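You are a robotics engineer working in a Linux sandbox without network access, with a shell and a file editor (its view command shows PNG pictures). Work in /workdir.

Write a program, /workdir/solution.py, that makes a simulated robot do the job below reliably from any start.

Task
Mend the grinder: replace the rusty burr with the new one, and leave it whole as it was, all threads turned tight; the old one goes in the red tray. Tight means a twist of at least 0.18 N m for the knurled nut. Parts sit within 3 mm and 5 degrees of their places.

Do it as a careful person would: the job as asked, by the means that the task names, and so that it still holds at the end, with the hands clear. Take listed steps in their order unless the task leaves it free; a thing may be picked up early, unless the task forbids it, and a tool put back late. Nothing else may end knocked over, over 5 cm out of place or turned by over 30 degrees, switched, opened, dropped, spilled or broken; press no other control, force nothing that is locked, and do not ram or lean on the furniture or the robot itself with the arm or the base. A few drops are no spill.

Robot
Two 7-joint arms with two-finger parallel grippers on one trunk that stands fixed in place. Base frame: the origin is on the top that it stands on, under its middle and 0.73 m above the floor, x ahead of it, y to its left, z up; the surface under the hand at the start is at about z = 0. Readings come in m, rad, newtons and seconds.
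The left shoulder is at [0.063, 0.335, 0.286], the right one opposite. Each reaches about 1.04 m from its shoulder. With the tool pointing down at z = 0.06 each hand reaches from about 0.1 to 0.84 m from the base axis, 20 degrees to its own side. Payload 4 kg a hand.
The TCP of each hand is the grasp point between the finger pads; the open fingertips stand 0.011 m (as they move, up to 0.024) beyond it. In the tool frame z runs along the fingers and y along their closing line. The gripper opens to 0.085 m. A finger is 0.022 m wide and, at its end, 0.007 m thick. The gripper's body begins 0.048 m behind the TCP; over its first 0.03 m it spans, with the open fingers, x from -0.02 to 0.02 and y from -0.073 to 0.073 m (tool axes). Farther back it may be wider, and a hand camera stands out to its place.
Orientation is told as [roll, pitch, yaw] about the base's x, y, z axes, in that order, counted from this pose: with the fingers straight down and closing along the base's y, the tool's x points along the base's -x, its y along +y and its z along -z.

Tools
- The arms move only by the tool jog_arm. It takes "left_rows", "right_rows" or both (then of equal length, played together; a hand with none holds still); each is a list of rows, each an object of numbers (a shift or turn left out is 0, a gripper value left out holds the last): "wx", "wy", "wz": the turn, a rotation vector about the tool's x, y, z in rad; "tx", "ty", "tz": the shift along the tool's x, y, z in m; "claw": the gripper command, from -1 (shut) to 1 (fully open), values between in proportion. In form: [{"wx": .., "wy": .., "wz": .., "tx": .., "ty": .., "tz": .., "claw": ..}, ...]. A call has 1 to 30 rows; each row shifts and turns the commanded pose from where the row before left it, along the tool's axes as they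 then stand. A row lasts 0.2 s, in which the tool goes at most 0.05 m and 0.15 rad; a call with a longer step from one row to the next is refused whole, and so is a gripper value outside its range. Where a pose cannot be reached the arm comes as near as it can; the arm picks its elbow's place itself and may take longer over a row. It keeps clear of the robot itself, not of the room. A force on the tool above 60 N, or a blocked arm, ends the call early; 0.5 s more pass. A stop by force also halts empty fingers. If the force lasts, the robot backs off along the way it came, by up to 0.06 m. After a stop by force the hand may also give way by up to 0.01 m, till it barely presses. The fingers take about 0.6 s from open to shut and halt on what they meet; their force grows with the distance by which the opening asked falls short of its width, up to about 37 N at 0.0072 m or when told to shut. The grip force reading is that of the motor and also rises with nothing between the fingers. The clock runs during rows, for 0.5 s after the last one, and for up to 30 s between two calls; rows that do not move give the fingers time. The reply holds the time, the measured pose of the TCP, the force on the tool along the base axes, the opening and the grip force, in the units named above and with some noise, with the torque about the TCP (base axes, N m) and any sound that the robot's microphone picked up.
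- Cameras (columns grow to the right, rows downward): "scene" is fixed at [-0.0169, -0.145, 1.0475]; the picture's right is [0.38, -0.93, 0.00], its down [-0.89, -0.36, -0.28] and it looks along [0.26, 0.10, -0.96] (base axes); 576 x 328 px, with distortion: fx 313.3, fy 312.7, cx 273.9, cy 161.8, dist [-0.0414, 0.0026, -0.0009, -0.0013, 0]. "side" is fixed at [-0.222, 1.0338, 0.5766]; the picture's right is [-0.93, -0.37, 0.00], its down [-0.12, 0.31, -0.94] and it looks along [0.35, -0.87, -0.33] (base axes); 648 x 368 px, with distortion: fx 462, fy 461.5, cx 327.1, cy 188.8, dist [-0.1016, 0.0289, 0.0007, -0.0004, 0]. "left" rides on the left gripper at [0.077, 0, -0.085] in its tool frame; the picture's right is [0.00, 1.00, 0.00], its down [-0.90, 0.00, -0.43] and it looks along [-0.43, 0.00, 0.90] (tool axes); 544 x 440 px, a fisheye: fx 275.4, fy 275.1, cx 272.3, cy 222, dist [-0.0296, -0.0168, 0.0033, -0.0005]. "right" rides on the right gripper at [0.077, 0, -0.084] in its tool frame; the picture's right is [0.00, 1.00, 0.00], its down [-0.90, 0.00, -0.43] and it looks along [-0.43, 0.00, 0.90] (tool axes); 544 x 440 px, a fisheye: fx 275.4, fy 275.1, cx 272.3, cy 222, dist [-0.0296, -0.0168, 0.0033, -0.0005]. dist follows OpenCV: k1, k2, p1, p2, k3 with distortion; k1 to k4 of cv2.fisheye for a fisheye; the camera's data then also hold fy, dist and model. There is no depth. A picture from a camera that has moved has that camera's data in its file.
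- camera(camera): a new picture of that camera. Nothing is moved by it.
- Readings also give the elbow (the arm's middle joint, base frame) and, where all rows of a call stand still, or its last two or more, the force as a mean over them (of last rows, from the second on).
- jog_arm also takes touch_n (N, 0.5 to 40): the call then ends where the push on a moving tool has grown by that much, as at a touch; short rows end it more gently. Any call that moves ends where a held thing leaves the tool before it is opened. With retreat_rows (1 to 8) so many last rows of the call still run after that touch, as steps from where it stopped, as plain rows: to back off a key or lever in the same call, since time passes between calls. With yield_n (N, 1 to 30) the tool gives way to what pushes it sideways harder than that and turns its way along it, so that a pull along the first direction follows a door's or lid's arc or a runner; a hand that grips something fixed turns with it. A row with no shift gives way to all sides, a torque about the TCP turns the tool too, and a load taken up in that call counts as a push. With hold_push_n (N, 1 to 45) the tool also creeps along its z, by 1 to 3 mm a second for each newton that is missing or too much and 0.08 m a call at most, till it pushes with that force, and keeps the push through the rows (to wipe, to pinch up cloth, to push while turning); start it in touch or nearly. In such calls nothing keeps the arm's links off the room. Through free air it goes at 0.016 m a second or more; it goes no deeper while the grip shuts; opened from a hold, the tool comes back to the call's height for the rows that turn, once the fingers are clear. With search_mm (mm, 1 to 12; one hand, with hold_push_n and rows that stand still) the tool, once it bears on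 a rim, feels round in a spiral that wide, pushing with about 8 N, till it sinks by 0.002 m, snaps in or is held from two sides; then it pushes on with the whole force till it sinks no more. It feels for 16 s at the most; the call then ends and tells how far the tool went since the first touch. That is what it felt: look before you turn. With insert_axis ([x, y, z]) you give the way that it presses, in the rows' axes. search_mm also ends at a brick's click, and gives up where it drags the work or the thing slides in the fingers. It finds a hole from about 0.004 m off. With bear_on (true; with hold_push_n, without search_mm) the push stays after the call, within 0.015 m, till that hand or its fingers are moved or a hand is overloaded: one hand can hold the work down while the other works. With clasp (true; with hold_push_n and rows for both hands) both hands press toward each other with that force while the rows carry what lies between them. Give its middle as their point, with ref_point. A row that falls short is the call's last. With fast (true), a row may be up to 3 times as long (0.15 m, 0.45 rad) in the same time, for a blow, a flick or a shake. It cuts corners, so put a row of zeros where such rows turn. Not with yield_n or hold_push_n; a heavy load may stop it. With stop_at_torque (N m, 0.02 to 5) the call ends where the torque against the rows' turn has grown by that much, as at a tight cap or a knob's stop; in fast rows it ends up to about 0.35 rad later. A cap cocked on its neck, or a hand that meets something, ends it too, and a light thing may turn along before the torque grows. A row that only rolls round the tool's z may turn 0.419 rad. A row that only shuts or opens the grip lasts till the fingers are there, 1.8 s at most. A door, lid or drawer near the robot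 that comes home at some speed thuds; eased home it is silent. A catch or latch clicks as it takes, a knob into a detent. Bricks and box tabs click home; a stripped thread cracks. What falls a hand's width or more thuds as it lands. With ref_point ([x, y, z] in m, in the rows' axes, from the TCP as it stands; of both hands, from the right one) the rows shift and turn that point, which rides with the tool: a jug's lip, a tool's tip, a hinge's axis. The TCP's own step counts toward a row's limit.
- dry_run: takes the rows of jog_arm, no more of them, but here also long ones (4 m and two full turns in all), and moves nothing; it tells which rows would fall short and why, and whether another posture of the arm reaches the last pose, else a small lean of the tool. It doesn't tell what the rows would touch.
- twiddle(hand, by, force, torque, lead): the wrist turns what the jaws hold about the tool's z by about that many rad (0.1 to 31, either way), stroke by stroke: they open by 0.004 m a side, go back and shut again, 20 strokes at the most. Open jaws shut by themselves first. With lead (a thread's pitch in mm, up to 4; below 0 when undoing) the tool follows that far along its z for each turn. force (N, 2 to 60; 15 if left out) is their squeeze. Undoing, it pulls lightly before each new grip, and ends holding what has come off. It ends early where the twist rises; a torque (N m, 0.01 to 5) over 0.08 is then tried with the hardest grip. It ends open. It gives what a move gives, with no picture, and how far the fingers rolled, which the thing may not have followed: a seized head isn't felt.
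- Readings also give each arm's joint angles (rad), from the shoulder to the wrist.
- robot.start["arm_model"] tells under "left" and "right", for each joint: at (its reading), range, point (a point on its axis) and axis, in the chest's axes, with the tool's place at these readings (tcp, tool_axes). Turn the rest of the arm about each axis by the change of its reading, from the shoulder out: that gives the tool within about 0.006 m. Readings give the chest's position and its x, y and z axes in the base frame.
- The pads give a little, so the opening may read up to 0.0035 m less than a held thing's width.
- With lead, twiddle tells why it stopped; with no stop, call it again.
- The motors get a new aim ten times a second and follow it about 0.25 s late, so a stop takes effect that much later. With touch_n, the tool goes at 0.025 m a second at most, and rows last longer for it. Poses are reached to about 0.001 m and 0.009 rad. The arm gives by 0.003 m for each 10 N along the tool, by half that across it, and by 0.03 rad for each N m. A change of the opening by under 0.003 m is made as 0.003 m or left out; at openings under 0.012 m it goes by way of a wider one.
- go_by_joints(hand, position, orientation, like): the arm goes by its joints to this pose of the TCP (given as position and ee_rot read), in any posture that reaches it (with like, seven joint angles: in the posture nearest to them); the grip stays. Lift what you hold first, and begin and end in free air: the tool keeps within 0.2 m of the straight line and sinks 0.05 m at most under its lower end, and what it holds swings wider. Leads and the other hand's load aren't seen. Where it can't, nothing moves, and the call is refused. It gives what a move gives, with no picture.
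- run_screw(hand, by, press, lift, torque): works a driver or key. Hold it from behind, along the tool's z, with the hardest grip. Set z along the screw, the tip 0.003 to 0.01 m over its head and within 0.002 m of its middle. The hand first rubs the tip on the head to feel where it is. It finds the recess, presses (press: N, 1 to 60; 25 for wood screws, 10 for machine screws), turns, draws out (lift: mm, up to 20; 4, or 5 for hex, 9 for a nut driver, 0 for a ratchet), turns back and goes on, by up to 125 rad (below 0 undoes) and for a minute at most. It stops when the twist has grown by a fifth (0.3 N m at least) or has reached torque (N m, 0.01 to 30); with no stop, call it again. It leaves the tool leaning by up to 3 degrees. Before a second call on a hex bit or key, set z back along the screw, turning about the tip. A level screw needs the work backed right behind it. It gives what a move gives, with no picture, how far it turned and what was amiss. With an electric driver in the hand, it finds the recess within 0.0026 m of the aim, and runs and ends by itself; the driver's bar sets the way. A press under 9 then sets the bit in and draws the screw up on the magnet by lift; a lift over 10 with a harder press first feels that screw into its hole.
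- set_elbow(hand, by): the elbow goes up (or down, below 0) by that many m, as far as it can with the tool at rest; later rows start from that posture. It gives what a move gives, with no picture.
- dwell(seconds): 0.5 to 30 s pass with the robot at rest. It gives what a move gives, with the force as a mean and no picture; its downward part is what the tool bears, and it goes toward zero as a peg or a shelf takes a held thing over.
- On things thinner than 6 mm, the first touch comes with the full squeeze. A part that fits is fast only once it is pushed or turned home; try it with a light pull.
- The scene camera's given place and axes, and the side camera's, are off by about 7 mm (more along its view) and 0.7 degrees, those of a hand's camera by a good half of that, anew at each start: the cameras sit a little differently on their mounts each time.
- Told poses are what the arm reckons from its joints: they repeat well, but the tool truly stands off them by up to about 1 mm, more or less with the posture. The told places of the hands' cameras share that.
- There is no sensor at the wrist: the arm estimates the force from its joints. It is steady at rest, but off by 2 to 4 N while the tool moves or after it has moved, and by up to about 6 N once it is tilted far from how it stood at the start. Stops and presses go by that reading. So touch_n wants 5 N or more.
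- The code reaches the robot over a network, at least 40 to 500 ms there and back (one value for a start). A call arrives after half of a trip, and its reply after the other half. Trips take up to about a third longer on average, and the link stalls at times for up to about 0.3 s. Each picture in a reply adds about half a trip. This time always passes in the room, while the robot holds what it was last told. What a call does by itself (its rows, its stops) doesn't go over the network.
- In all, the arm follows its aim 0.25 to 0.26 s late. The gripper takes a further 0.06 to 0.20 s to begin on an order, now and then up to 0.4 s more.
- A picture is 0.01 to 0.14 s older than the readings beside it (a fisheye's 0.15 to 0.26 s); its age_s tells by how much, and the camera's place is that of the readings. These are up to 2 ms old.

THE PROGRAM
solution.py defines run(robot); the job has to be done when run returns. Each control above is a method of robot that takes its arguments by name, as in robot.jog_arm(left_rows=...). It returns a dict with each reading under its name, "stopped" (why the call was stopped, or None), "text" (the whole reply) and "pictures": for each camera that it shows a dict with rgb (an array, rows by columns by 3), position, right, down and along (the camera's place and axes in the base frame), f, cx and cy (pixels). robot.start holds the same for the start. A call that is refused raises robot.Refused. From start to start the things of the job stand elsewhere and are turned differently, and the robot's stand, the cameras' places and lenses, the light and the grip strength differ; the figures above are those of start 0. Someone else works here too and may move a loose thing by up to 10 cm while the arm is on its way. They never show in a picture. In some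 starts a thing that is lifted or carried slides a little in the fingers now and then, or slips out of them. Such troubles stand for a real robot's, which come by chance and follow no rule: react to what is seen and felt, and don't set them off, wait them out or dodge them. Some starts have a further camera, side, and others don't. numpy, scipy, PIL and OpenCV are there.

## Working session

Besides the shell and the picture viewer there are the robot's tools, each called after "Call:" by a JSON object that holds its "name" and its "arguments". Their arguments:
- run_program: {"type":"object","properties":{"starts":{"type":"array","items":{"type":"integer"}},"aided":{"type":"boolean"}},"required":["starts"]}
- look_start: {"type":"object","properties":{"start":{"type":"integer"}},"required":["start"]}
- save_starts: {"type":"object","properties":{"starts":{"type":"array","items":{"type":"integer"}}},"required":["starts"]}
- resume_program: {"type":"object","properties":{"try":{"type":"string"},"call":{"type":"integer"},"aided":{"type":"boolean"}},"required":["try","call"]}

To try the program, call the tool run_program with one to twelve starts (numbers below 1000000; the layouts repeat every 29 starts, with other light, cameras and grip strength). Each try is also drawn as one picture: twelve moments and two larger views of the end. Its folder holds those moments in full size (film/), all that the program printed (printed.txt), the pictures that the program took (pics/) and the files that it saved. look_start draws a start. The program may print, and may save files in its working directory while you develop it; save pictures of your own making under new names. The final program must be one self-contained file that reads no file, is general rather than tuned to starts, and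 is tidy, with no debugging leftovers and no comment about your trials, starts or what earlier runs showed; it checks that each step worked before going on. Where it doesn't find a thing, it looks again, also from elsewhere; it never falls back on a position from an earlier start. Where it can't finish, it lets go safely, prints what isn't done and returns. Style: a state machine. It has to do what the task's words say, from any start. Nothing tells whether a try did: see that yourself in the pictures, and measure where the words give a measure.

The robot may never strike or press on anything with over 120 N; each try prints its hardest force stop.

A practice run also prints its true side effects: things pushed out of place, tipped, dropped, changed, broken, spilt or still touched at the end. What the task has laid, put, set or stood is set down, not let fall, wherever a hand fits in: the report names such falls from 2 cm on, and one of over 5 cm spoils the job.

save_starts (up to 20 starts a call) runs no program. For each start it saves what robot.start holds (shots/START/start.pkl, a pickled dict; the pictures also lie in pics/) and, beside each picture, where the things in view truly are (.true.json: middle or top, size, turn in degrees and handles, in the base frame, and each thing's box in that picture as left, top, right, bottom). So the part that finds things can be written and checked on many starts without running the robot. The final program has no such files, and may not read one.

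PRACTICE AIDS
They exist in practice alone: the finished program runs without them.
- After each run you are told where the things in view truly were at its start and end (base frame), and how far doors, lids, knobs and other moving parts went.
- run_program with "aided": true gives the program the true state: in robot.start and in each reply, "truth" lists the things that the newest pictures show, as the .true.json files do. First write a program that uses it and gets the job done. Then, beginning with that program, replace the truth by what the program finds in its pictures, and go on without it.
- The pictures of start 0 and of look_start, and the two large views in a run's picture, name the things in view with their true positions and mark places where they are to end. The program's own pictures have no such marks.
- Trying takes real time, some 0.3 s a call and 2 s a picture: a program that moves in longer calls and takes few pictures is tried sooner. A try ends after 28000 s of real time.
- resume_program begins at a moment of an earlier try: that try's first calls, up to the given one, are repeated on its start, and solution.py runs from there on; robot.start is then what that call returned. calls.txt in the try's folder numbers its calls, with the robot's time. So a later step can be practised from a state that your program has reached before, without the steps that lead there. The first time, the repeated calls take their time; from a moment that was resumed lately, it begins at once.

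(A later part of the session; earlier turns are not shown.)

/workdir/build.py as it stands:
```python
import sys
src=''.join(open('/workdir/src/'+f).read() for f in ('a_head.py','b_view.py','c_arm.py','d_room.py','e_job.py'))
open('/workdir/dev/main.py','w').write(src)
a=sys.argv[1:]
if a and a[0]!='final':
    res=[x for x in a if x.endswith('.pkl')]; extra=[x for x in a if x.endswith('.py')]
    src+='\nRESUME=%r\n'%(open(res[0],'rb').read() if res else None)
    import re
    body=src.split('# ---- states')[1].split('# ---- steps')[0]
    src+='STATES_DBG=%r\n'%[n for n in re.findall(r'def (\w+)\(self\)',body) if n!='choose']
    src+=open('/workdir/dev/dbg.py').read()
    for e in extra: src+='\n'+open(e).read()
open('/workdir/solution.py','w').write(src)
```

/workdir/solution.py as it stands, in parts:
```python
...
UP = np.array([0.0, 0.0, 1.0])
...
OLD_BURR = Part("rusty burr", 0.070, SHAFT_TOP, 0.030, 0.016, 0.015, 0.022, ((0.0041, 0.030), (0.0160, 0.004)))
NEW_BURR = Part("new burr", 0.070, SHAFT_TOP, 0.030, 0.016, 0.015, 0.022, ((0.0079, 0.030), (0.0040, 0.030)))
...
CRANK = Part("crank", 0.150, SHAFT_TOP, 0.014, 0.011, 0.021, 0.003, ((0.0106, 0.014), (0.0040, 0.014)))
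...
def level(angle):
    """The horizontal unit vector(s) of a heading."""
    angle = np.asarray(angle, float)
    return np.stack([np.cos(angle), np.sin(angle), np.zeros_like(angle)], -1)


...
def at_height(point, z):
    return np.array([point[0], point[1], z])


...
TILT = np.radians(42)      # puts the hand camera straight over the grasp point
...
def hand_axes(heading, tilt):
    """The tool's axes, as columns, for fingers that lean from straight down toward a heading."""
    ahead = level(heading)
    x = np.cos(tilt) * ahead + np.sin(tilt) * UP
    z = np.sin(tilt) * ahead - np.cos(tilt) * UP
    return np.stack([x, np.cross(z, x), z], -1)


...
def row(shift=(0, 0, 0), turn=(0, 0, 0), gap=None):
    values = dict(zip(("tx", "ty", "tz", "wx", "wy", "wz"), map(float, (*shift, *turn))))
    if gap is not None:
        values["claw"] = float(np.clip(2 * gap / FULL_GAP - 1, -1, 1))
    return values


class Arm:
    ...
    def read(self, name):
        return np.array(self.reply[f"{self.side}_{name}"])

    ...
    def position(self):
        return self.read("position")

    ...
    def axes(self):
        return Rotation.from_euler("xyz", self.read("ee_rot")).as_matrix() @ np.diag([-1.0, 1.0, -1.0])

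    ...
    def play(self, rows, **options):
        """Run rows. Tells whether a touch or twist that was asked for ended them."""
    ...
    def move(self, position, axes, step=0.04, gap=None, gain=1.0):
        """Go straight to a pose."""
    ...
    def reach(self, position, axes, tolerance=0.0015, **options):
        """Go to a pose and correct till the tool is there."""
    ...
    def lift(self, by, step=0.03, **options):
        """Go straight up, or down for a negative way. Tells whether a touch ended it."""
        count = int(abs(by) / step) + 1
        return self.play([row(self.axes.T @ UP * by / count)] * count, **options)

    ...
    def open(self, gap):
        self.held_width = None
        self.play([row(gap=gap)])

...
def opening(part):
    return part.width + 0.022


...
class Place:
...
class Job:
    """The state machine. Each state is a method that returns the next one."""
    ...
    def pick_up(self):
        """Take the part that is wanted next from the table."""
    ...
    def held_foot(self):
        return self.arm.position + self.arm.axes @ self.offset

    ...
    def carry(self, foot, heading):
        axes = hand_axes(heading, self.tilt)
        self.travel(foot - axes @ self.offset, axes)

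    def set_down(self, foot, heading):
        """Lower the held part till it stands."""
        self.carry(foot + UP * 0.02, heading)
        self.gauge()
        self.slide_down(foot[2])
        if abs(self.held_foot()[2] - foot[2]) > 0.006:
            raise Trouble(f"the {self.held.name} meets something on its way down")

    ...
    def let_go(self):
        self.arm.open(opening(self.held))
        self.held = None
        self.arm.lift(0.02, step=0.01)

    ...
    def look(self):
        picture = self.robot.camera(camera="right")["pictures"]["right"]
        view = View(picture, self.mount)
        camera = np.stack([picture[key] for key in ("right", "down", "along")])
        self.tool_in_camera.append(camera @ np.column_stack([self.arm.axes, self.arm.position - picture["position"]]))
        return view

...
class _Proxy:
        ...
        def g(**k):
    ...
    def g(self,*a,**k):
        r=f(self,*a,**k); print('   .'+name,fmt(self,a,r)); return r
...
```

Call:
{"name": "run_program", "arguments": {"starts": [4,5,7,9,3], "aided": true}}

```text
start 4: the program crashed; ended at 360 s after 201 calls; force stops 0; side effects: none; picture: runs/013_start4/film.png
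truly, at the start (base frame, m): iron spice grinder middle [0.214, 0.003, 0.089], turned 88.0 degrees; new burr middle [0.224, 0.229, 0.019], turned -114.0 degrees; ring burr middle [0.214, 0.003, 0.082], turned 88.0 degrees; brass hopper middle [0.214, 0.003, 0.112], turned 88.0 degrees; hopper lid middle [0.214, 0.003, 0.14], turned 88.0 degrees; grinder crank middle [0.216, 0.041, 0.17], turned 88.0 degrees; knurled nut middle [0.214, 0.003, 0.172], turned 88.0 degrees; scrap top [0.213, -0.294, 0.004], turned -72.0 degrees; grinder leaflet middle [0.549, -0.03, 0.303], turned -90.0 degrees; coffee mill drawer middle [0.59, 0.243, 0.214], slid to -0.0 (shut 0.0, open 0.07); coffee mill middle [0.59, 0.27, 0.253], turned 0.0 degrees; coffee mill crank middle [0.648, 0.27, 0.358], turned to -0.0 degrees (shut 0.0, open 360.0); blue spares dish middle [0.224, 0.229, 0.006], turned -114.0 degrees; sponge middle [0.72, 0.17, 0.186], turned 170.0 degrees; red tray middle [0.213, -0.294, 0.011], turned -72.0 degrees
truly, at the end (base frame, m): 
truly, parts that move: coffee mill drawer slides from 0 (shut) to 70 (open) mm: -0 at the start, -0 to -0 on the way, -0 at the end; coffee mill crank turns from 0 (shut) to 360 (open) degrees: -0 at the start, -0 to -0 on the way, -0 at the end; pepper mill crank turns from 0 (shut) to 360 (open) degrees: 0 at the start, 0 to 0 on the way, 0 at the end
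0.4,0.3]
  #173 329s 3  [273.4,-130.8,51.3] [-0.3,-22.2,-79.9] F[-0.2,-2.1,2.2] Tz0.1 g74.9 q[0.8,0.7,-0.3,0.2]
  #174 330s 4 {touch_n: 12} [274.4,-130.0,33.1] [-0.4,-21.6,-79.8] F[0.1,-1.9,4.4] Tz0.09 g74.9 q[0.8,0.7,-0.3,0.2]
  #175 332s 1  [273.8,-129.9,32.3] [-0.3,-21.2,-79.9] F[-0.1,-1.4,3.8] Tz-0.04 g52.5 q[0.8,0.7,-0.3,0.2]
  #176 333s 2  [273.9,-130.1,32.5] [-0.3,-21.3,-79.9] F[0.3,-1.7,4.6] Tz0.04 g52.5 q[0.8,0.7,-0.3,0.2]
  #177 335s 4  [273.0,-129.3,81.5] [-0.2,-21.9,-80.0] F[0.5,-0.6,-1.6] Tz-0.15 g52.5 q[0.8,0.6,-0.3,0.2]
  #178 338s 13  [291.0,-160.5,86.2] [0.1,67.9,-80.1] F[2.1,1.6,-0.7] Tz0.74 g52.5 q[-1.1,1.5,-1.1,1.7]
  #179 v030 hopper lid[0.289,-0.155,0.075] y-73.0 t179;
  #180 341s 4 {touch_n: 6} [290.7,-160.0,50.1] [0.0,67.8,-80.1] F[2.4,0.8,0.7] Tz0.92 g52.5 q[-1.1,1.6,-1.0,1.7]
  #181 345s 23 {touch_n: 5} [291.1,-160.8,21.1] [0.2,67.8,-80.0] F[2.6,-0.7,1.1] Tz0.86 g52.5 q[-1.1,1.6,-1.0,1.8] TOUCH
  #182 347s dwel {seconds: 0.5} [291.0,-160.8,21.1] [0.1,67.8,-80.0] F[2.6,-0.7,0.8] Tz0.89 g52.5 q[-1.1,1.6,-1.0,1.8]
PUT z 0.0211 pick z 0.03191235969610357
  #183 v031 hopper lid[0.289,-0.155,0.01] y-73.0 t179;
  #184 348s 1  [291.1,-160.8,21.1] [0.1,67.8,-79.6] F[2.6,-0.6,1.1] Tz0.89 g77.7 q[-1.1,1.6,-1.0,1.8]
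  #185 350s 5  [290.3,-160.9,81.0] [0.2,67.7,-79.5] F[2.3,-0.1,0.0] Tz0.73 g77.7 q[-1.1,1.5,-1.1,1.7]
TRUTH after None
  #186 352s 1  [290.5,-160.7,80.6] [0.1,67.8,-79.6] F[2.4,0.0,-0.1] Tz0.75 g85.1 q[-1.1,1.5,-1.1,1.7]
  #187 354s 5  [290.2,-159.6,100.4] [-0.3,41.9,-80.4] F[1.6,0.4,1.0] Tz0.5 g85.1 q[-0.9,0.9,-1.1,1.4]
  #188 v032
  #189 356s 4  [300.5,-178.0,199.8] [0.5,42.1,-56.9] F[2.3,0.4,1.5] Tz0.39 g85.1 q[-0.9,0.8,-1.3,1.7]
  #190 v033
  #191 359s 7  [275.9,-132.9,90.8] [-0.1,0.0,-62.6] F[0.0,-0.9,1.2] Tz0.03 g85.1 q[0.2,0.4,-0.6,0.8]
  #192 v034
TRUTH None
TRUTH end None
Traceback (most recent call last):
  File "solution.py", line 1092, in run
    _run(_Proxy(robot))
    ~~~~^^^^^^^^^^^^^^^
  File "solution.py", line 1013, in run
    job.run()
    ~~~~~~~^^
  File "solution.py", line 463, in run
    state = state()
  File "solution.py", line 1143, in probe
    c=np.array(t['centre']) if part is not CRANK else W; A=hand_axes(H,0.0)
               ~^^^^^^^^^^
TypeError: 'NoneType' object is not subscriptable

start 5: the program crashed; ended at 244 s after 126 calls; force stops 0; side effects: none; picture: runs/013_start5/film.png
truly, at the start (base frame, m): iron spice grinder middle [0.303, 0.082, 0.089], turned 114.0 degrees; new burr middle [0.19, 0.285, 0.019], turned -89.0 degrees; ring burr middle [0.303, 0.082, 0.082], turned 114.0 degrees; brass hopper middle [0.303, 0.082, 0.112], turned 114.0 degrees; hopper lid middle [0.303, 0.082, 0.14], turned 114.0 degrees; grinder crank middle [0.287, 0.116, 0.17], turned 114.0 degrees; knurled nut middle [0.303, 0.082, 0.172], turned 114.0 degrees; scrap top [0.203, -0.273, 0.004], turned -111.0 degrees; grinder leaflet middle [0.547, -0.028, 0.303], turned -91.0 degrees; coffee mill drawer middle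 [0.59, 0.243, 0.214], slid to -0.0 (shut 0.0, open 0.07); coffee mill middle [0.59, 0.27, 0.253], turned 0.0 degrees; coffee mill crank middle [0.648, 0.27, 0.358], turned to -0.0 degrees (shut 0.0, open 360.0); pepper mill crank middle [0.585, 0.51, 0.314], turned to 0.0 degrees (shut 0.0, open 360.0); blue spares dish middle [0.19, 0.285, 0.006], turned -89.0 degrees; pepper mill middle [0.55, 0.51, 0.23], turned 0.0 degrees; sponge middle [0.72, 0.17, 0.186], turned 170.0 degrees
truly, at the end (base frame, m): 
truly, parts that move: coffee mill drawer slides from 0 (shut) to 70 (open) mm: -0 at the start, -0 to -0 on the way, -0 at the end; coffee mill crank turns from 0 (shut) to 360 (open) degrees: -0 at the start, -0 to -0 on the way, -0 at the end; pepper mill crank turns from 0 (shut) to 360 (open) degrees: 0 at the start, 0 to 0 on the way, 0 at the end

  #101 212s 3  [287.5,-122.4,47.9] [-0.1,-21.9,-79.8] F[0.9,-1.6,-2.2] Tz0.03 g48.0 q[0.8,0.7,-0.3,0.2]
  #102 214s 4 {touch_n: 12} [287.5,-122.4,28.8] [-0.2,-21.8,-79.7] F[0.3,-0.4,-1.5] Tz-0.05 g48.0 q[0.8,0.7,-0.3,0.2]
  #103 215s 1  [287.6,-122.4,28.9] [-0.1,-21.8,-79.7] F[0.4,-0.5,-1.2] Tz-0.04 g26.7 q[0.8,0.7,-0.3,0.2]
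  #104 216s 2  [287.6,-122.4,28.9] [-0.1,-21.8,-79.7] F[0.4,-0.5,-1.2] Tz-0.04 g26.7 q[0.8,0.7,-0.3,0.2]
  #105 218s 4  [287.0,-122.2,79.0] [-0.1,-21.7,-79.8] F[1.3,-2.0,-2.1] Tz-0.05 g26.7 q[0.7,0.6,-0.3,0.3]
  #106 221s 13  [290.7,-159.7,85.1] [1.0,68.0,-79.2] F[6.3,-0.8,1.6] Tz0.62 g26.7 q[-1.1,1.5,-1.1,1.7]
  #107 v018 knurled nut[0.287,-0.144,0.07] y118.0 t180;
  #108 224s 4 {touch_n: 6} [290.0,-160.1,49.8] [0.9,68.0,-79.3] F[5.6,0.0,2.1] Tz0.71 g26.7 q[-1.1,1.6,-1.0,1.7]
  #109 228s 23 {touch_n: 5} [290.4,-160.6,23.1] [1.0,67.9,-79.2] F[7.1,0.9,4.2] Tz0.85 g26.7 q[-1.1,1.6,-1.0,1.7] TOUCH
  #110 229s dwel {seconds: 0.5} [290.3,-160.6,23.1] [1.0,67.9,-79.2] F[6.9,0.8,3.9] Tz0.85 g26.7 q[-1.1,1.6,-1.0,1.7]
PUT z 0.0231 pick z 0.028386534890640174
  #111 v019 knurled nut[0.287,-0.145,0.008] y118.0 t180;
  #112 231s 1  [290.3,-160.6,23.1] [-0.3,67.8,-80.4] F[5.4,2.4,2.6] Tz0.73 g52.1 q[-1.1,1.6,-1.0,1.7]
  #113 233s 5  [289.9,-160.4,83.6] [-0.3,67.7,-80.3] F[5.9,2.9,0.3] Tz0.71 g52.1 q[-1.1,1.5,-1.1,1.6]
TRUTH after None
  #114 235s 1  [290.0,-160.2,83.3] [-0.3,67.8,-80.4] F[5.8,2.9,0.3] Tz0.69 g84.9 q[-1.1,1.5,-1.1,1.6]
  #115 237s 5  [290.0,-159.7,99.7] [0.6,42.1,-79.7] F[3.6,-0.5,-0.3] Tz0.36 g84.9 q[-0.9,1.0,-1.1,1.3]
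  #116 v020
  #117 239s 4  [301.5,-177.7,200.3] [-0.5,41.9,-57.3] F[3.7,-1.9,2.0] Tz0.18 g84.9 q[-0.9,0.8,-1.3,1.7]
  #118 v021
  #119 242s 7  [276.1,-131.9,90.0] [0.1,0.2,-62.7] F[0.3,-1.7,-0.1] Tz0.2 g84.9 q[0.2,0.5,-0.7,0.7]
  #120 v022
TRUTH None
TRUTH end None
Traceback (most recent call last):
  File "solution.py", line 1092, in run
    _run(_Proxy(robot))
    ~~~~^^^^^^^^^^^^^^^
  File "solution.py", line 1013, in run
    job.run()
    ~~~~~~~^^
  File "solution.py", line 463, in run
    state = state()
  File "solution.py", line 1143, in probe
    c=np.array(t['centre']) if part is not CRANK else W; A=hand_axes(H,0.0)
               ~^^^^^^^^^^
TypeError: 'NoneType' object is not subscriptable

start 7: the program crashed; ended at 775 s after 525 calls; force stops 0; side effects: none; picture: runs/013_start7/film.png
truly, at the start (base frame, m): iron spice grinder middle [0.252, 0.036, 0.089], turned 93.0 degrees; new burr middle [0.183, 0.282, 0.019], turned -82.0 degrees; ring burr middle [0.252, 0.036, 0.082], turned 93.0 degrees; brass hopper middle [0.252, 0.036, 0.112], turned 93.0 degrees; hopper lid middle [0.252, 0.036, 0.14], turned 93.0 degrees; grinder crank middle [0.25, 0.074, 0.17], turned 93.0 degrees; knurled nut middle [0.252, 0.036, 0.172], turned 93.0 degrees; scrap top [0.206, -0.289, 0.004], turned -92.0 degrees; coffee mill drawer middle [0.59, 0.243, 0.214], slid to -0.0 (shut 0.0, open 0.07); coffee mill middle [0.59, 0.27, 0.253], turned 0.0 degrees; coffee mill crank middle [0.648, 0.27, 0.358], turned to -0.0 degrees (shut 0.0, open 360.0); grinder leaflet middle [0.557, -0.025, 0.303], turned -90.0 degrees; sponge middle [0.72, 0.17, 0.186], turned 170.0 degrees; pepper mill crank middle [0.585, 0.51, 0.314], turned to 0.0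 degrees (shut 0.0, open 360.0); pepper mill middle [0.55, 0.51, 0.23], turned 0.0 degrees; blue spares dish middle [0.183, 0.282, 0.006], turned -82.0 degrees
truly, at the end (base frame, m): 
truly, parts that move: coffee mill drawer slides from 0 (shut) to 70 (open) mm: -0 at the start, -0 to -0 on the way, -0 at the end; coffee mill crank turns from 0 (shut) to 360 (open) degrees: -0 at the start, -0 to -0 on the way, -0 at the end; pepper mill crank turns from 0 (shut) to 360 (open) degrees: 0 at the start, 0 to 0 on the way, 0 at the end
0.3,49.4] [-0.3,-22.0,-79.9] F[-1.0,-1.4,-0.7] Tz0.26 g67.3 q[0.7,0.7,-0.4,0.1]
  #474 748s 5 {touch_n: 12} [274.0,-129.9,29.5] [-0.3,-22.0,-79.9] F[-1.5,-1.3,-0.6] Tz0.37 g67.3 q[0.8,0.7,-0.3,0.1]
  #475 749s 1  [274.0,-130.0,29.3] [-0.3,-22.0,-79.9] F[-1.8,-1.6,0.0] Tz0.37 g45.6 q[0.8,0.7,-0.3,0.1]
  #476 750s 2  [274.0,-130.0,29.3] [-0.3,-22.0,-79.9] F[-1.5,-1.8,0.0] Tz0.37 g45.6 q[0.8,0.7,-0.3,0.1]
  #477 752s 4  [273.4,-130.5,79.8] [-0.2,-21.9,-79.9] F[-2.3,-1.0,-2.8] Tz0.24 g45.6 q[0.7,0.6,-0.4,0.2]
  #478 755s 13  [289.4,-160.7,85.6] [1.1,68.0,-79.3] F[-1.7,0.4,-3.0] Tz-0.04 g45.6 q[-1.2,1.6,-1.2,1.5]
  #479 v095 ring burr[0.288,-0.154,0.074] y-89.0 t179;
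  #480 758s 4 {touch_n: 6} [289.5,-160.0,49.8] [-0.2,68.1,-80.5] F[-1.4,0.4,-1.6] Tz0.04 g45.6 q[-1.2,1.6,-1.1,1.6]
  #481 762s 23 {touch_n: 5} [289.1,-160.5,23.3] [-0.1,68.1,-80.5] F[-1.4,-0.5,-1.0] Tz-0.07 g45.6 q[-1.2,1.7,-1.0,1.6] TOUCH
  #482 763s dwel {seconds: 0.5} [289.1,-160.5,23.3] [-0.1,68.1,-80.5] F[-1.2,-0.5,-0.9] Tz-0.09 g45.6 q[-1.2,1.7,-1.0,1.6]
PUT z 0.0233 pick z 0.029260992997255847
  #483 v096 ring burr[0.288,-0.154,0.012] y-89.0 t180;
  #484 764s 1  [289.0,-160.5,23.3] [-0.2,68.1,-80.5] F[-1.7,-0.6,-1.1] Tz-0.08 g71.3 q[-1.2,1.7,-1.0,1.6]
  #485 766s 5  [288.8,-160.8,83.3] [-0.1,68.0,-80.5] F[-0.8,0.6,-2.9] Tz-0.16 g71.3 q[-1.2,1.6,-1.2,1.5]
TRUTH after None
  #486 768s 1  [289.0,-160.8,82.9] [-0.2,68.1,-80.5] F[-0.9,0.3,-2.9] Tz-0.17 g85.3 q[-1.2,1.6,-1.2,1.5]
  #487 770s 5  [290.7,-159.6,100.5] [0.2,42.0,-79.7] F[0.4,0.1,-1.8] Tz-0.06 g85.3 q[-0.9,1.0,-1.2,1.2]
  #488 v097
  #489 772s 4  [300.4,-176.4,199.9] [-0.2,42.0,-57.2] F[-0.9,-1.5,-2.2] Tz-0.09 g85.3 q[-0.9,0.9,-1.4,1.7]
  #490 v098
  #491 774s 7  [276.3,-133.3,89.4] [0.2,0.0,-62.8] F[0.6,-2.0,-1.2] Tz0.18 g85.3 q[0.2,0.5,-0.7,0.7]
  #492 v099
TRUTH None
TRUTH end None
Traceback (most recent call last):
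  File "solution.py", line 1092, in run
    _run(_Proxy(robot))
    ~~~~^^^^^^^^^^^^^^^
  File "solution.py", line 1013, in run
    job.run()
    ~~~~~~~^^
  File "solution.py", line 463, in run
    state = state()
  File "solution.py", line 1143, in probe
    c=np.array(t['centre']) if part is not CRANK else W; A=hand_axes(H,0.0)
               ~^^^^^^^^^^
TypeError: 'NoneType' object is not subscriptable

start 9: the program crashed; ended at 244 s after 121 calls; force stops 0; side effects: none; picture: runs/013_start9/film.png
truly, at the start (base frame, m): iron spice grinder middle [0.252, 0.045, 0.089], turned 93.0 degrees; new burr middle [0.222, 0.245, 0.019], turned -86.0 degrees; ring burr middle [0.252, 0.045, 0.082], turned 93.0 degrees; brass hopper middle [0.252, 0.045, 0.112], turned 93.0 degrees; hopper lid middle [0.252, 0.045, 0.14], turned 93.0 degrees; grinder crank middle [0.25, 0.083, 0.17], turned 93.0 degrees; knurled nut middle [0.252, 0.045, 0.172], turned 93.0 degrees; scrap top [0.193, -0.293, 0.004], turned -85.0 degrees; grinder leaflet middle [0.557, -0.025, 0.303], turned -90.0 degrees; coffee mill drawer middle [0.59, 0.243, 0.214], slid to -0.0 (shut 0.0, open 0.07); coffee mill middle [0.59, 0.27, 0.253], turned 0.0 degrees; coffee mill crank middle [0.648, 0.27, 0.358], turned to -0.0 degrees (shut 0.0, open 360.0); blue spares dish middle [0.222, 0.245, 0.006], turned -86.0 degrees; red tray middle [0.193, -0.293, 0.011], turned -85.0 degrees
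truly, at the end (base frame, m): 
truly, parts that move: coffee mill drawer slides from 0 (shut) to 70 (open) mm: -0 at the start, -0 to -0 on the way, -0 at the end; coffee mill crank turns from 0 (shut) to 360 (open) degrees: -0 at the start, -0 to -0 on the way, -0 at the end; pepper mill crank turns from 0 (shut) to 360 (open) degrees: 0 at the start, 0 to 0 on the way, 0 at the end
-0.4,0.3]
  #96 210s 3  [282.6,-123.9,47.7] [0.1,-21.8,-80.5] F[1.2,-0.2,0.1] Tz0.18 g48.5 q[0.8,0.7,-0.3,0.2]
  #97 212s 4 {touch_n: 12} [283.3,-124.3,28.5] [0.1,-21.8,-80.5] F[0.9,0.1,-0.1] Tz0.21 g48.5 q[0.8,0.7,-0.3,0.1]
  #98 214s 1  [283.6,-124.4,28.5] [-0.3,-22.1,-80.3] F[0.5,-0.2,-1.2] Tz0.23 g26.6 q[0.8,0.7,-0.3,0.1]
  #99 215s 2  [283.6,-124.4,28.5] [-0.3,-22.1,-80.3] F[0.5,-0.3,-1.2] Tz0.22 g26.6 q[0.8,0.7,-0.3,0.1]
  #100 216s 4  [282.7,-124.4,79.2] [-0.2,-21.9,-80.3] F[-0.3,-0.5,-1.3] Tz0.0 g26.6 q[0.7,0.6,-0.4,0.2]
  #101 220s 13  [289.7,-159.6,85.3] [0.1,68.0,-79.8] F[-0.5,3.1,1.9] Tz-0.13 g26.6 q[-1.2,1.6,-1.2,1.5]
  #102 v018 knurled nut[0.288,-0.144,0.069] y118.0 t179;
  #103 223s 4 {touch_n: 6} [290.5,-159.7,49.3] [0.0,68.0,-80.1] F[0.7,1.6,1.4] Tz0.13 g26.6 q[-1.2,1.6,-1.1,1.6]
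  #104 227s 23 {touch_n: 5} [290.8,-160.1,24.0] [0.1,68.0,-80.0] F[1.7,1.7,2.1] Tz0.17 g26.6 q[-1.2,1.7,-1.0,1.6] TOUCH
  #105 228s dwel {seconds: 0.5} [290.6,-160.1,24.0] [0.1,68.0,-80.0] F[1.6,1.6,1.9] Tz0.16 g26.6 q[-1.2,1.7,-1.0,1.6]
PUT z 0.024 pick z 0.028386534890640174
  #106 v019 knurled nut[0.288,-0.144,0.008] y118.0 t179;
  #107 230s 1  [290.6,-160.1,24.0] [0.1,68.0,-80.0] F[1.3,1.7,1.5] Tz0.18 g52.2 q[-1.2,1.7,-1.0,1.6]
  #108 232s 5  [289.4,-159.9,83.8] [0.1,67.9,-79.8] F[1.1,1.6,2.9] Tz-0.06 g52.2 q[-1.2,1.6,-1.2,1.5]
TRUTH after None
  #109 234s 1  [289.7,-159.9,83.4] [0.1,68.0,-80.0] F[1.2,1.4,2.9] Tz-0.04 g84.7 q[-1.2,1.6,-1.1,1.5]
  #110 236s 5  [291.2,-159.9,100.5] [0.3,41.8,-79.8] F[-0.5,0.1,-0.7] Tz-0.11 g84.7 q[-0.9,1.0,-1.2,1.2]
  #111 v020
  #112 238s 4  [301.6,-177.3,200.5] [-0.5,42.1,-57.4] F[-1.0,0.1,1.4] Tz-0.04 g84.7 q[-0.9,0.8,-1.3,1.7]
  #113 v021
  #114 242s 7  [276.4,-132.8,89.8] [0.3,0.1,-62.7] F[0.8,-1.8,0.5] Tz0.01 g84.7 q[0.2,0.5,-0.7,0.7]
  #115 v022
TRUTH None
TRUTH end None
Traceback (most recent call last):
  File "solution.py", line 1092, in run
    _run(_Proxy(robot))
    ~~~~^^^^^^^^^^^^^^^
  File "solution.py", line 1013, in run
    job.run()
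    ~~~~~~~^^
  File "solution.py", line 463, in run
    state = state()
  File "solution.py", line 1143, in probe
    c=np.array(t['centre']) if part is not CRANK else W; A=hand_axes(H,0.0)
               ~^^^^^^^^^^
TypeError: 'NoneType' object is not subscriptable

start 3: the program crashed; ended at 392 s after 270 calls; force stops 0; side effects: sg lid is still touched; picture: runs/013_start3/film.png
truly, at the start (base frame, m): iron spice grinder middle [0.318, -0.028, 0.089], turned 107.0 degrees; new burr middle [0.224, 0.248, 0.019], turned -105.0 degrees; ring burr middle [0.318, -0.028, 0.082], turned 107.0 degrees; brass hopper middle [0.318, -0.028, 0.112], turned 107.0 degrees; hopper lid middle [0.318, -0.028, 0.14], turned 107.0 degrees; grinder crank middle [0.306, 0.008, 0.17], turned 107.0 degrees; knurled nut middle [0.318, -0.028, 0.172], turned 107.0 degrees; scrap top [0.209, -0.283, 0.004], turned -108.0 degrees; grinder leaflet middle [0.549, -0.026, 0.303], turned -90.0 degrees; coffee mill crank middle [0.648, 0.27, 0.358], turned to -0.0 degrees (shut 0.0, open 360.0); coffee mill drawer middle [0.59, 0.243, 0.214], slid to -0.0 (shut 0.0, open 0.07); coffee mill middle [0.59, 0.27, 0.253], turned 0.0 degrees; red tray middle [0.209, -0.283, 0.011], turned -108.0 degrees
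truly, at the end (base frame, m): iron spice grinder middle [0.317, -0.028, 0.089], turned 108.0 degrees; new burr middle [0.224, 0.248, 0.019], turned -105.0 degrees; ring burr middle [0.317, -0.028, 0.082], turned 108.0 degrees; brass hopper middle [0.317, -0.028, 0.112], turned 108.0 degrees; hopper lid middle [0.29, -0.159, 0.026], turned 97.0 degrees; grinder crank middle [0.129, 0.108, 0.02], turned 92.0 degrees; knurled nut middle [0.294, -0.157, 0.008], turned -77.0 degrees; rusty burr middle [0.317, -0.028, 0.085], turned 108.0 degrees; scrap top [0.209, -0.283, 0.004], turned -108.0 degrees; red tray middle [0.209, -0.283, 0.011], turned -108.0 degrees; cover board middle [0.34, -0.238, -0.123], turned -90.0 degrees; pepper mill crank middle [0.585, 0.51, 0.314], turned to 0.0 degrees (shut 0.0, open 360.0); pepper mill middle [0.55, 0.51, 0.23], turned 0.0 degrees; grinder leaflet middle [0.549, -0.026, 0.303], turned -90.0 degrees; coffee mill crank middle [0.648, 0.27, 0.358], turned to -0.0 degrees (shut 0.0, open 360.0); coffee mill middle [0.59, 0.27, 0.253], turned 0.0 degrees
truly, parts that move: coffee mill crank turns from 0 (shut) to 360 (open) degrees: -0 at the start, -0 to -0 on the way, -0 at the end; coffee mill drawer slides from 0 (shut) to 70 (open) mm: -0 at the start, -0 to -0 on the way, -0 at the end; pepper mill crank turns from 0 (shut) to 360 (open) degrees: 0 at the start, 0 to 0 on the way, 0 at the end
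.2] F[0.1,0.6,-2.3] Tz-0.03 g52.8 q[-0.7,1.0,-0.8,2.0] TOUCH
  #263 386s dwel {seconds: 0.5} [291.5,-165.0,44.5] [-0.1,42.1,-80.2] F[-0.2,0.4,-2.8] Tz-0.03 g52.8 q[-0.7,1.0,-0.8,2.0]
  #264 387s 3 {touch_n: 7} [291.2,-164.7,44.5] [0.0,42.1,-80.0] F[-0.5,0.1,-0.3] Tz-0.1 g52.8 q[-0.7,1.0,-0.8,2.0] TOUCH
  #265 388s dwel {seconds: 0.5} [291.3,-164.7,44.5] [0.0,42.1,-80.0] F[-1.1,0.1,-0.3] Tz-0.09 g52.8 q[-0.7,1.0,-0.8,2.0]
  #266 389s 3 {touch_n: 7} [291.4,-164.8,44.5] [0.0,42.0,-80.0] F[-0.7,-1.6,-0.4] Tz-0.16 g52.8 q[-0.7,1.0,-0.8,2.0] TOUCH
  #267 390s dwel {seconds: 0.5} [291.0,-164.9,44.4] [0.0,42.0,-80.0] F[-1.3,-0.9,-0.3] Tz-0.17 g52.8 q[-0.7,1.0,-0.8,2.0]
  #268 391s 3 {touch_n: 7} [291.0,-164.8,44.4] [0.0,42.1,-80.0] F[-0.8,-1.9,-1.4] Tz-0.13 g52.8 q[-0.7,1.0,-0.8,2.0] TOUCH
  #269 392s dwel {seconds: 0.5} [290.9,-164.8,44.4] [0.0,42.1,-80.0] F[-0.8,-1.8,-1.5] Tz-0.14 g52.8 q[-0.7,1.0,-0.8,2.0]
Traceback (most recent call last):
  File "solution.py", line 463, in run
    state = state()
  File "solution.py", line 1130, in probe
    self.set_down(W,H); self.let_go(); photos(self,part,W,'up')
    ~~~~~~~~~~~~~^^^^^
  File "solution.py", line 756, in set_down
    raise Trouble(f"the {self.held.name} meets something on its way down")
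<run_path>.Trouble: the lid meets something on its way down

The above exception was the direct cause of the following exception:

Traceback (most recent call last):
  File "solution.py", line 1013, in run
    job.run()
    ~~~~~~~^^
  File "solution.py", line 468, in run
    raise GiveUp("too many setbacks") from trouble
<run_path>.GiveUp: too many setbacks

During handling of the above exception, another exception occurred:

Traceback (most recent call last):
  File "solution.py", line 1092, in run
    _run(_Proxy(robot))
    ~~~~^^^^^^^^^^^^^^^
  File "solution.py", line 1016, in run
    job.withdraw()
    ~~~~~~~~~~~~^^
  File "solution.py", line 965, in withdraw
    self.put_aside()
    ~~~~~~~~~~~~~~^^
  File "solution.py", line 1130, in probe
    self.set_down(W,H); self.let_go(); photos(self,part,W,'up')
    ~~~~~~~~~~~~~^^^^^
  File "solution.py", line 756, in set_down
    raise Trouble(f"the {self.held.name} meets something on its way down")
<run_path>.Trouble: the lid meets something on its way down
```

```bash
cd /workdir && cat > dev/p2.py <<'E'
W=np.array([0.29,-0.16,0.0]); H=np.radians(100)
def photos(job,part,c,up,label):
    arm=job.arm; arm.open(0.085)
    for z,dh,off,tl in ((0.10,0,0,TILT),(0.2,0.4,0.02,TILT),(0.09,0.3,-0.03,0.0)):
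        arm.move(at_height(c,z)-off*level(H+dh),hand_axes(H+dh,tl)); job.robot.state=('photo',part.name,label,c.tolist(),up.tolist()); job.look()
    job.robot.state='x'
def tips(part): return np.sqrt(0.0571 ** 2 - (part.width / 2 - 0.005) ** 2) - 0.0325
def tip_over(job,part,c,up,h):
    arm=job.arm; a=level(h); lying=abs(up[2])<0.7; cone=part in(OLD_BURR,NEW_BURR)
    th0=np.radians(-5 if (lying and cone) else -22); th1=np.radians(68)
    if lying:
        T=at_height(c+a*(-part.height/2+(part.hold if up@a>0 else 0.004)+0.0102),max(0.0061,part.radius-0.014))
        if cone: T=at_height(c+a*0.016,0.0035)
    else: T=at_height(c,(part.hold if up[2]>0 else 0.004)+0.0041)
    A=hand_axes(h,th0); g=T-A[:,2]*tips(part)
    if h>3.5: arm.move(at_height(g,0.10),hand_axes(3.3,0.0))
    arm.move(at_height(g,0.10),A,gap=max(opening(part),2*part.radius+0.015)); arm.reach(g+UP*0.02,A); arm.lift(g[2]-arm.position[2],step=0.005,touch_n=12)
    arm.play([row(gap=0.0)]); arm.play([row()]*2); arm.held_width=arm.gap
    cl=arm.axes.T@(c-arm.position); cl[1]=0; ul=arm.axes.T@up
    arm.lift(0.05,step=0.015)
    if h>3.5: arm.move(at_height(W,0.11),hand_axes(3.3,0.0)); arm.move(at_height(W,0.11),hand_axes(H,0.0))
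    B=hand_axes(H,th1); arm.move(at_height(W,0.085),B)
    arm.lift(-0.035,step=0.01,touch_n=6) or arm.lift(-0.045,step=0.002,touch_n=5)
    c=arm.position+arm.axes@cl; up=arm.axes@ul; job.look()
    arm.open(min(0.085,arm.gap+0.025)); arm.lift(0.06,step=0.015)
    if cone and abs(up[2])<0.3: up=0.94*up*[1,1,0]-0.34*UP; c[2]=0.0125
    elif abs(up[2])>0.7:
        f=c-up*part.height/2; up=UP*np.sign(up[2]); c=at_height(c-level(H)*(0.008 if cone else 0),part.height/2)
    return c,up
def probe(self):
    part=self.held; arm=self.arm
    if part is CRANK:
        self.set_down(np.array([0.13,0.07,0]),np.radians(90)); self.lying[part]=Place(at_height(self.held_foot(),0),np.radians(90)); self.let_go(); return self.choose
    self.set_down(W,H); self.let_go(); c=at_height(W,part.height/2); up=UP; photos(self,part,c,up,'k')
    for k in range({'rusty burr':1,'new burr':2,'nut':2}.get(part.name,4)):
        c,up=tip_over(self,part,c,up,H+np.pi*(part is NEW_BURR and k==1))
        photos(self,part,c,up,f"k{k}")
    A=hand_axes(H,0.0)
    arm.move(at_height(c,0.10),A,gap=0.085); arm.reach(at_height(c,0.004+0.0245),A); arm.play([row(gap=0.0)]); arm.play([row()]*2)
    arm.lift(0.07); self.k=getattr(self,'k',0)+1
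    spot={1:(0.14,0.0),2:(0.37,0.20),3:(0.37,0.28),4:(0.37,0.35),5:(0.21,-0.28),6:(0.37,-0.33)}[self.k]
    arm.lift(0.15); arm.move(np.array([*spot,0.24]),A); arm.reach(np.array([*spot,0.033]),A); arm.open(0.08); arm.lift(0.2)
    if part is OLD_BURR:
        self.discarded=True; return self.choose
    if part is NEW_BURR:
        self.wanted=lambda: CRANK; self.pick_up(); self.carry(W+UP*0.2,H); mode=0 if self.axis[1]<0.02 else 1 if self.axis[1]<0.04 else 2
        if mode==0: arm.move(at_height(W,0.07),Rotation.from_rotvec(level(H)*1.0).as_matrix()@hand_axes(H,0.3))
        if mode==1: arm.move(at_height(W,0.12),hand_axes(H,1.3))
        if mode==2: arm.move(at_height(W,0.15),Rotation.from_rotvec(level(H)*-0.9).as_matrix()@hand_axes(H,1.0))
        arm.open(0.085); arm.lift(0.1); photos(self,CRANK,W+0.02*level(H),UP,f'm{mode}')
        return None
    return self.choose
def _safe(self):
    try: return probe(self)
    except Exception as e: print('PROBE',repr(e)); return None
Job.fit=_safe; Job.put_aside=_safe; Job.discard=_safe
_r2=run
def run(robot):
    _r2(robot); print('.\n'*900)
E
python build.py dbg dev/p2.py; python -c "import ast;ast.parse(open('solution.py').read())"
```

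```text
(no output)
```

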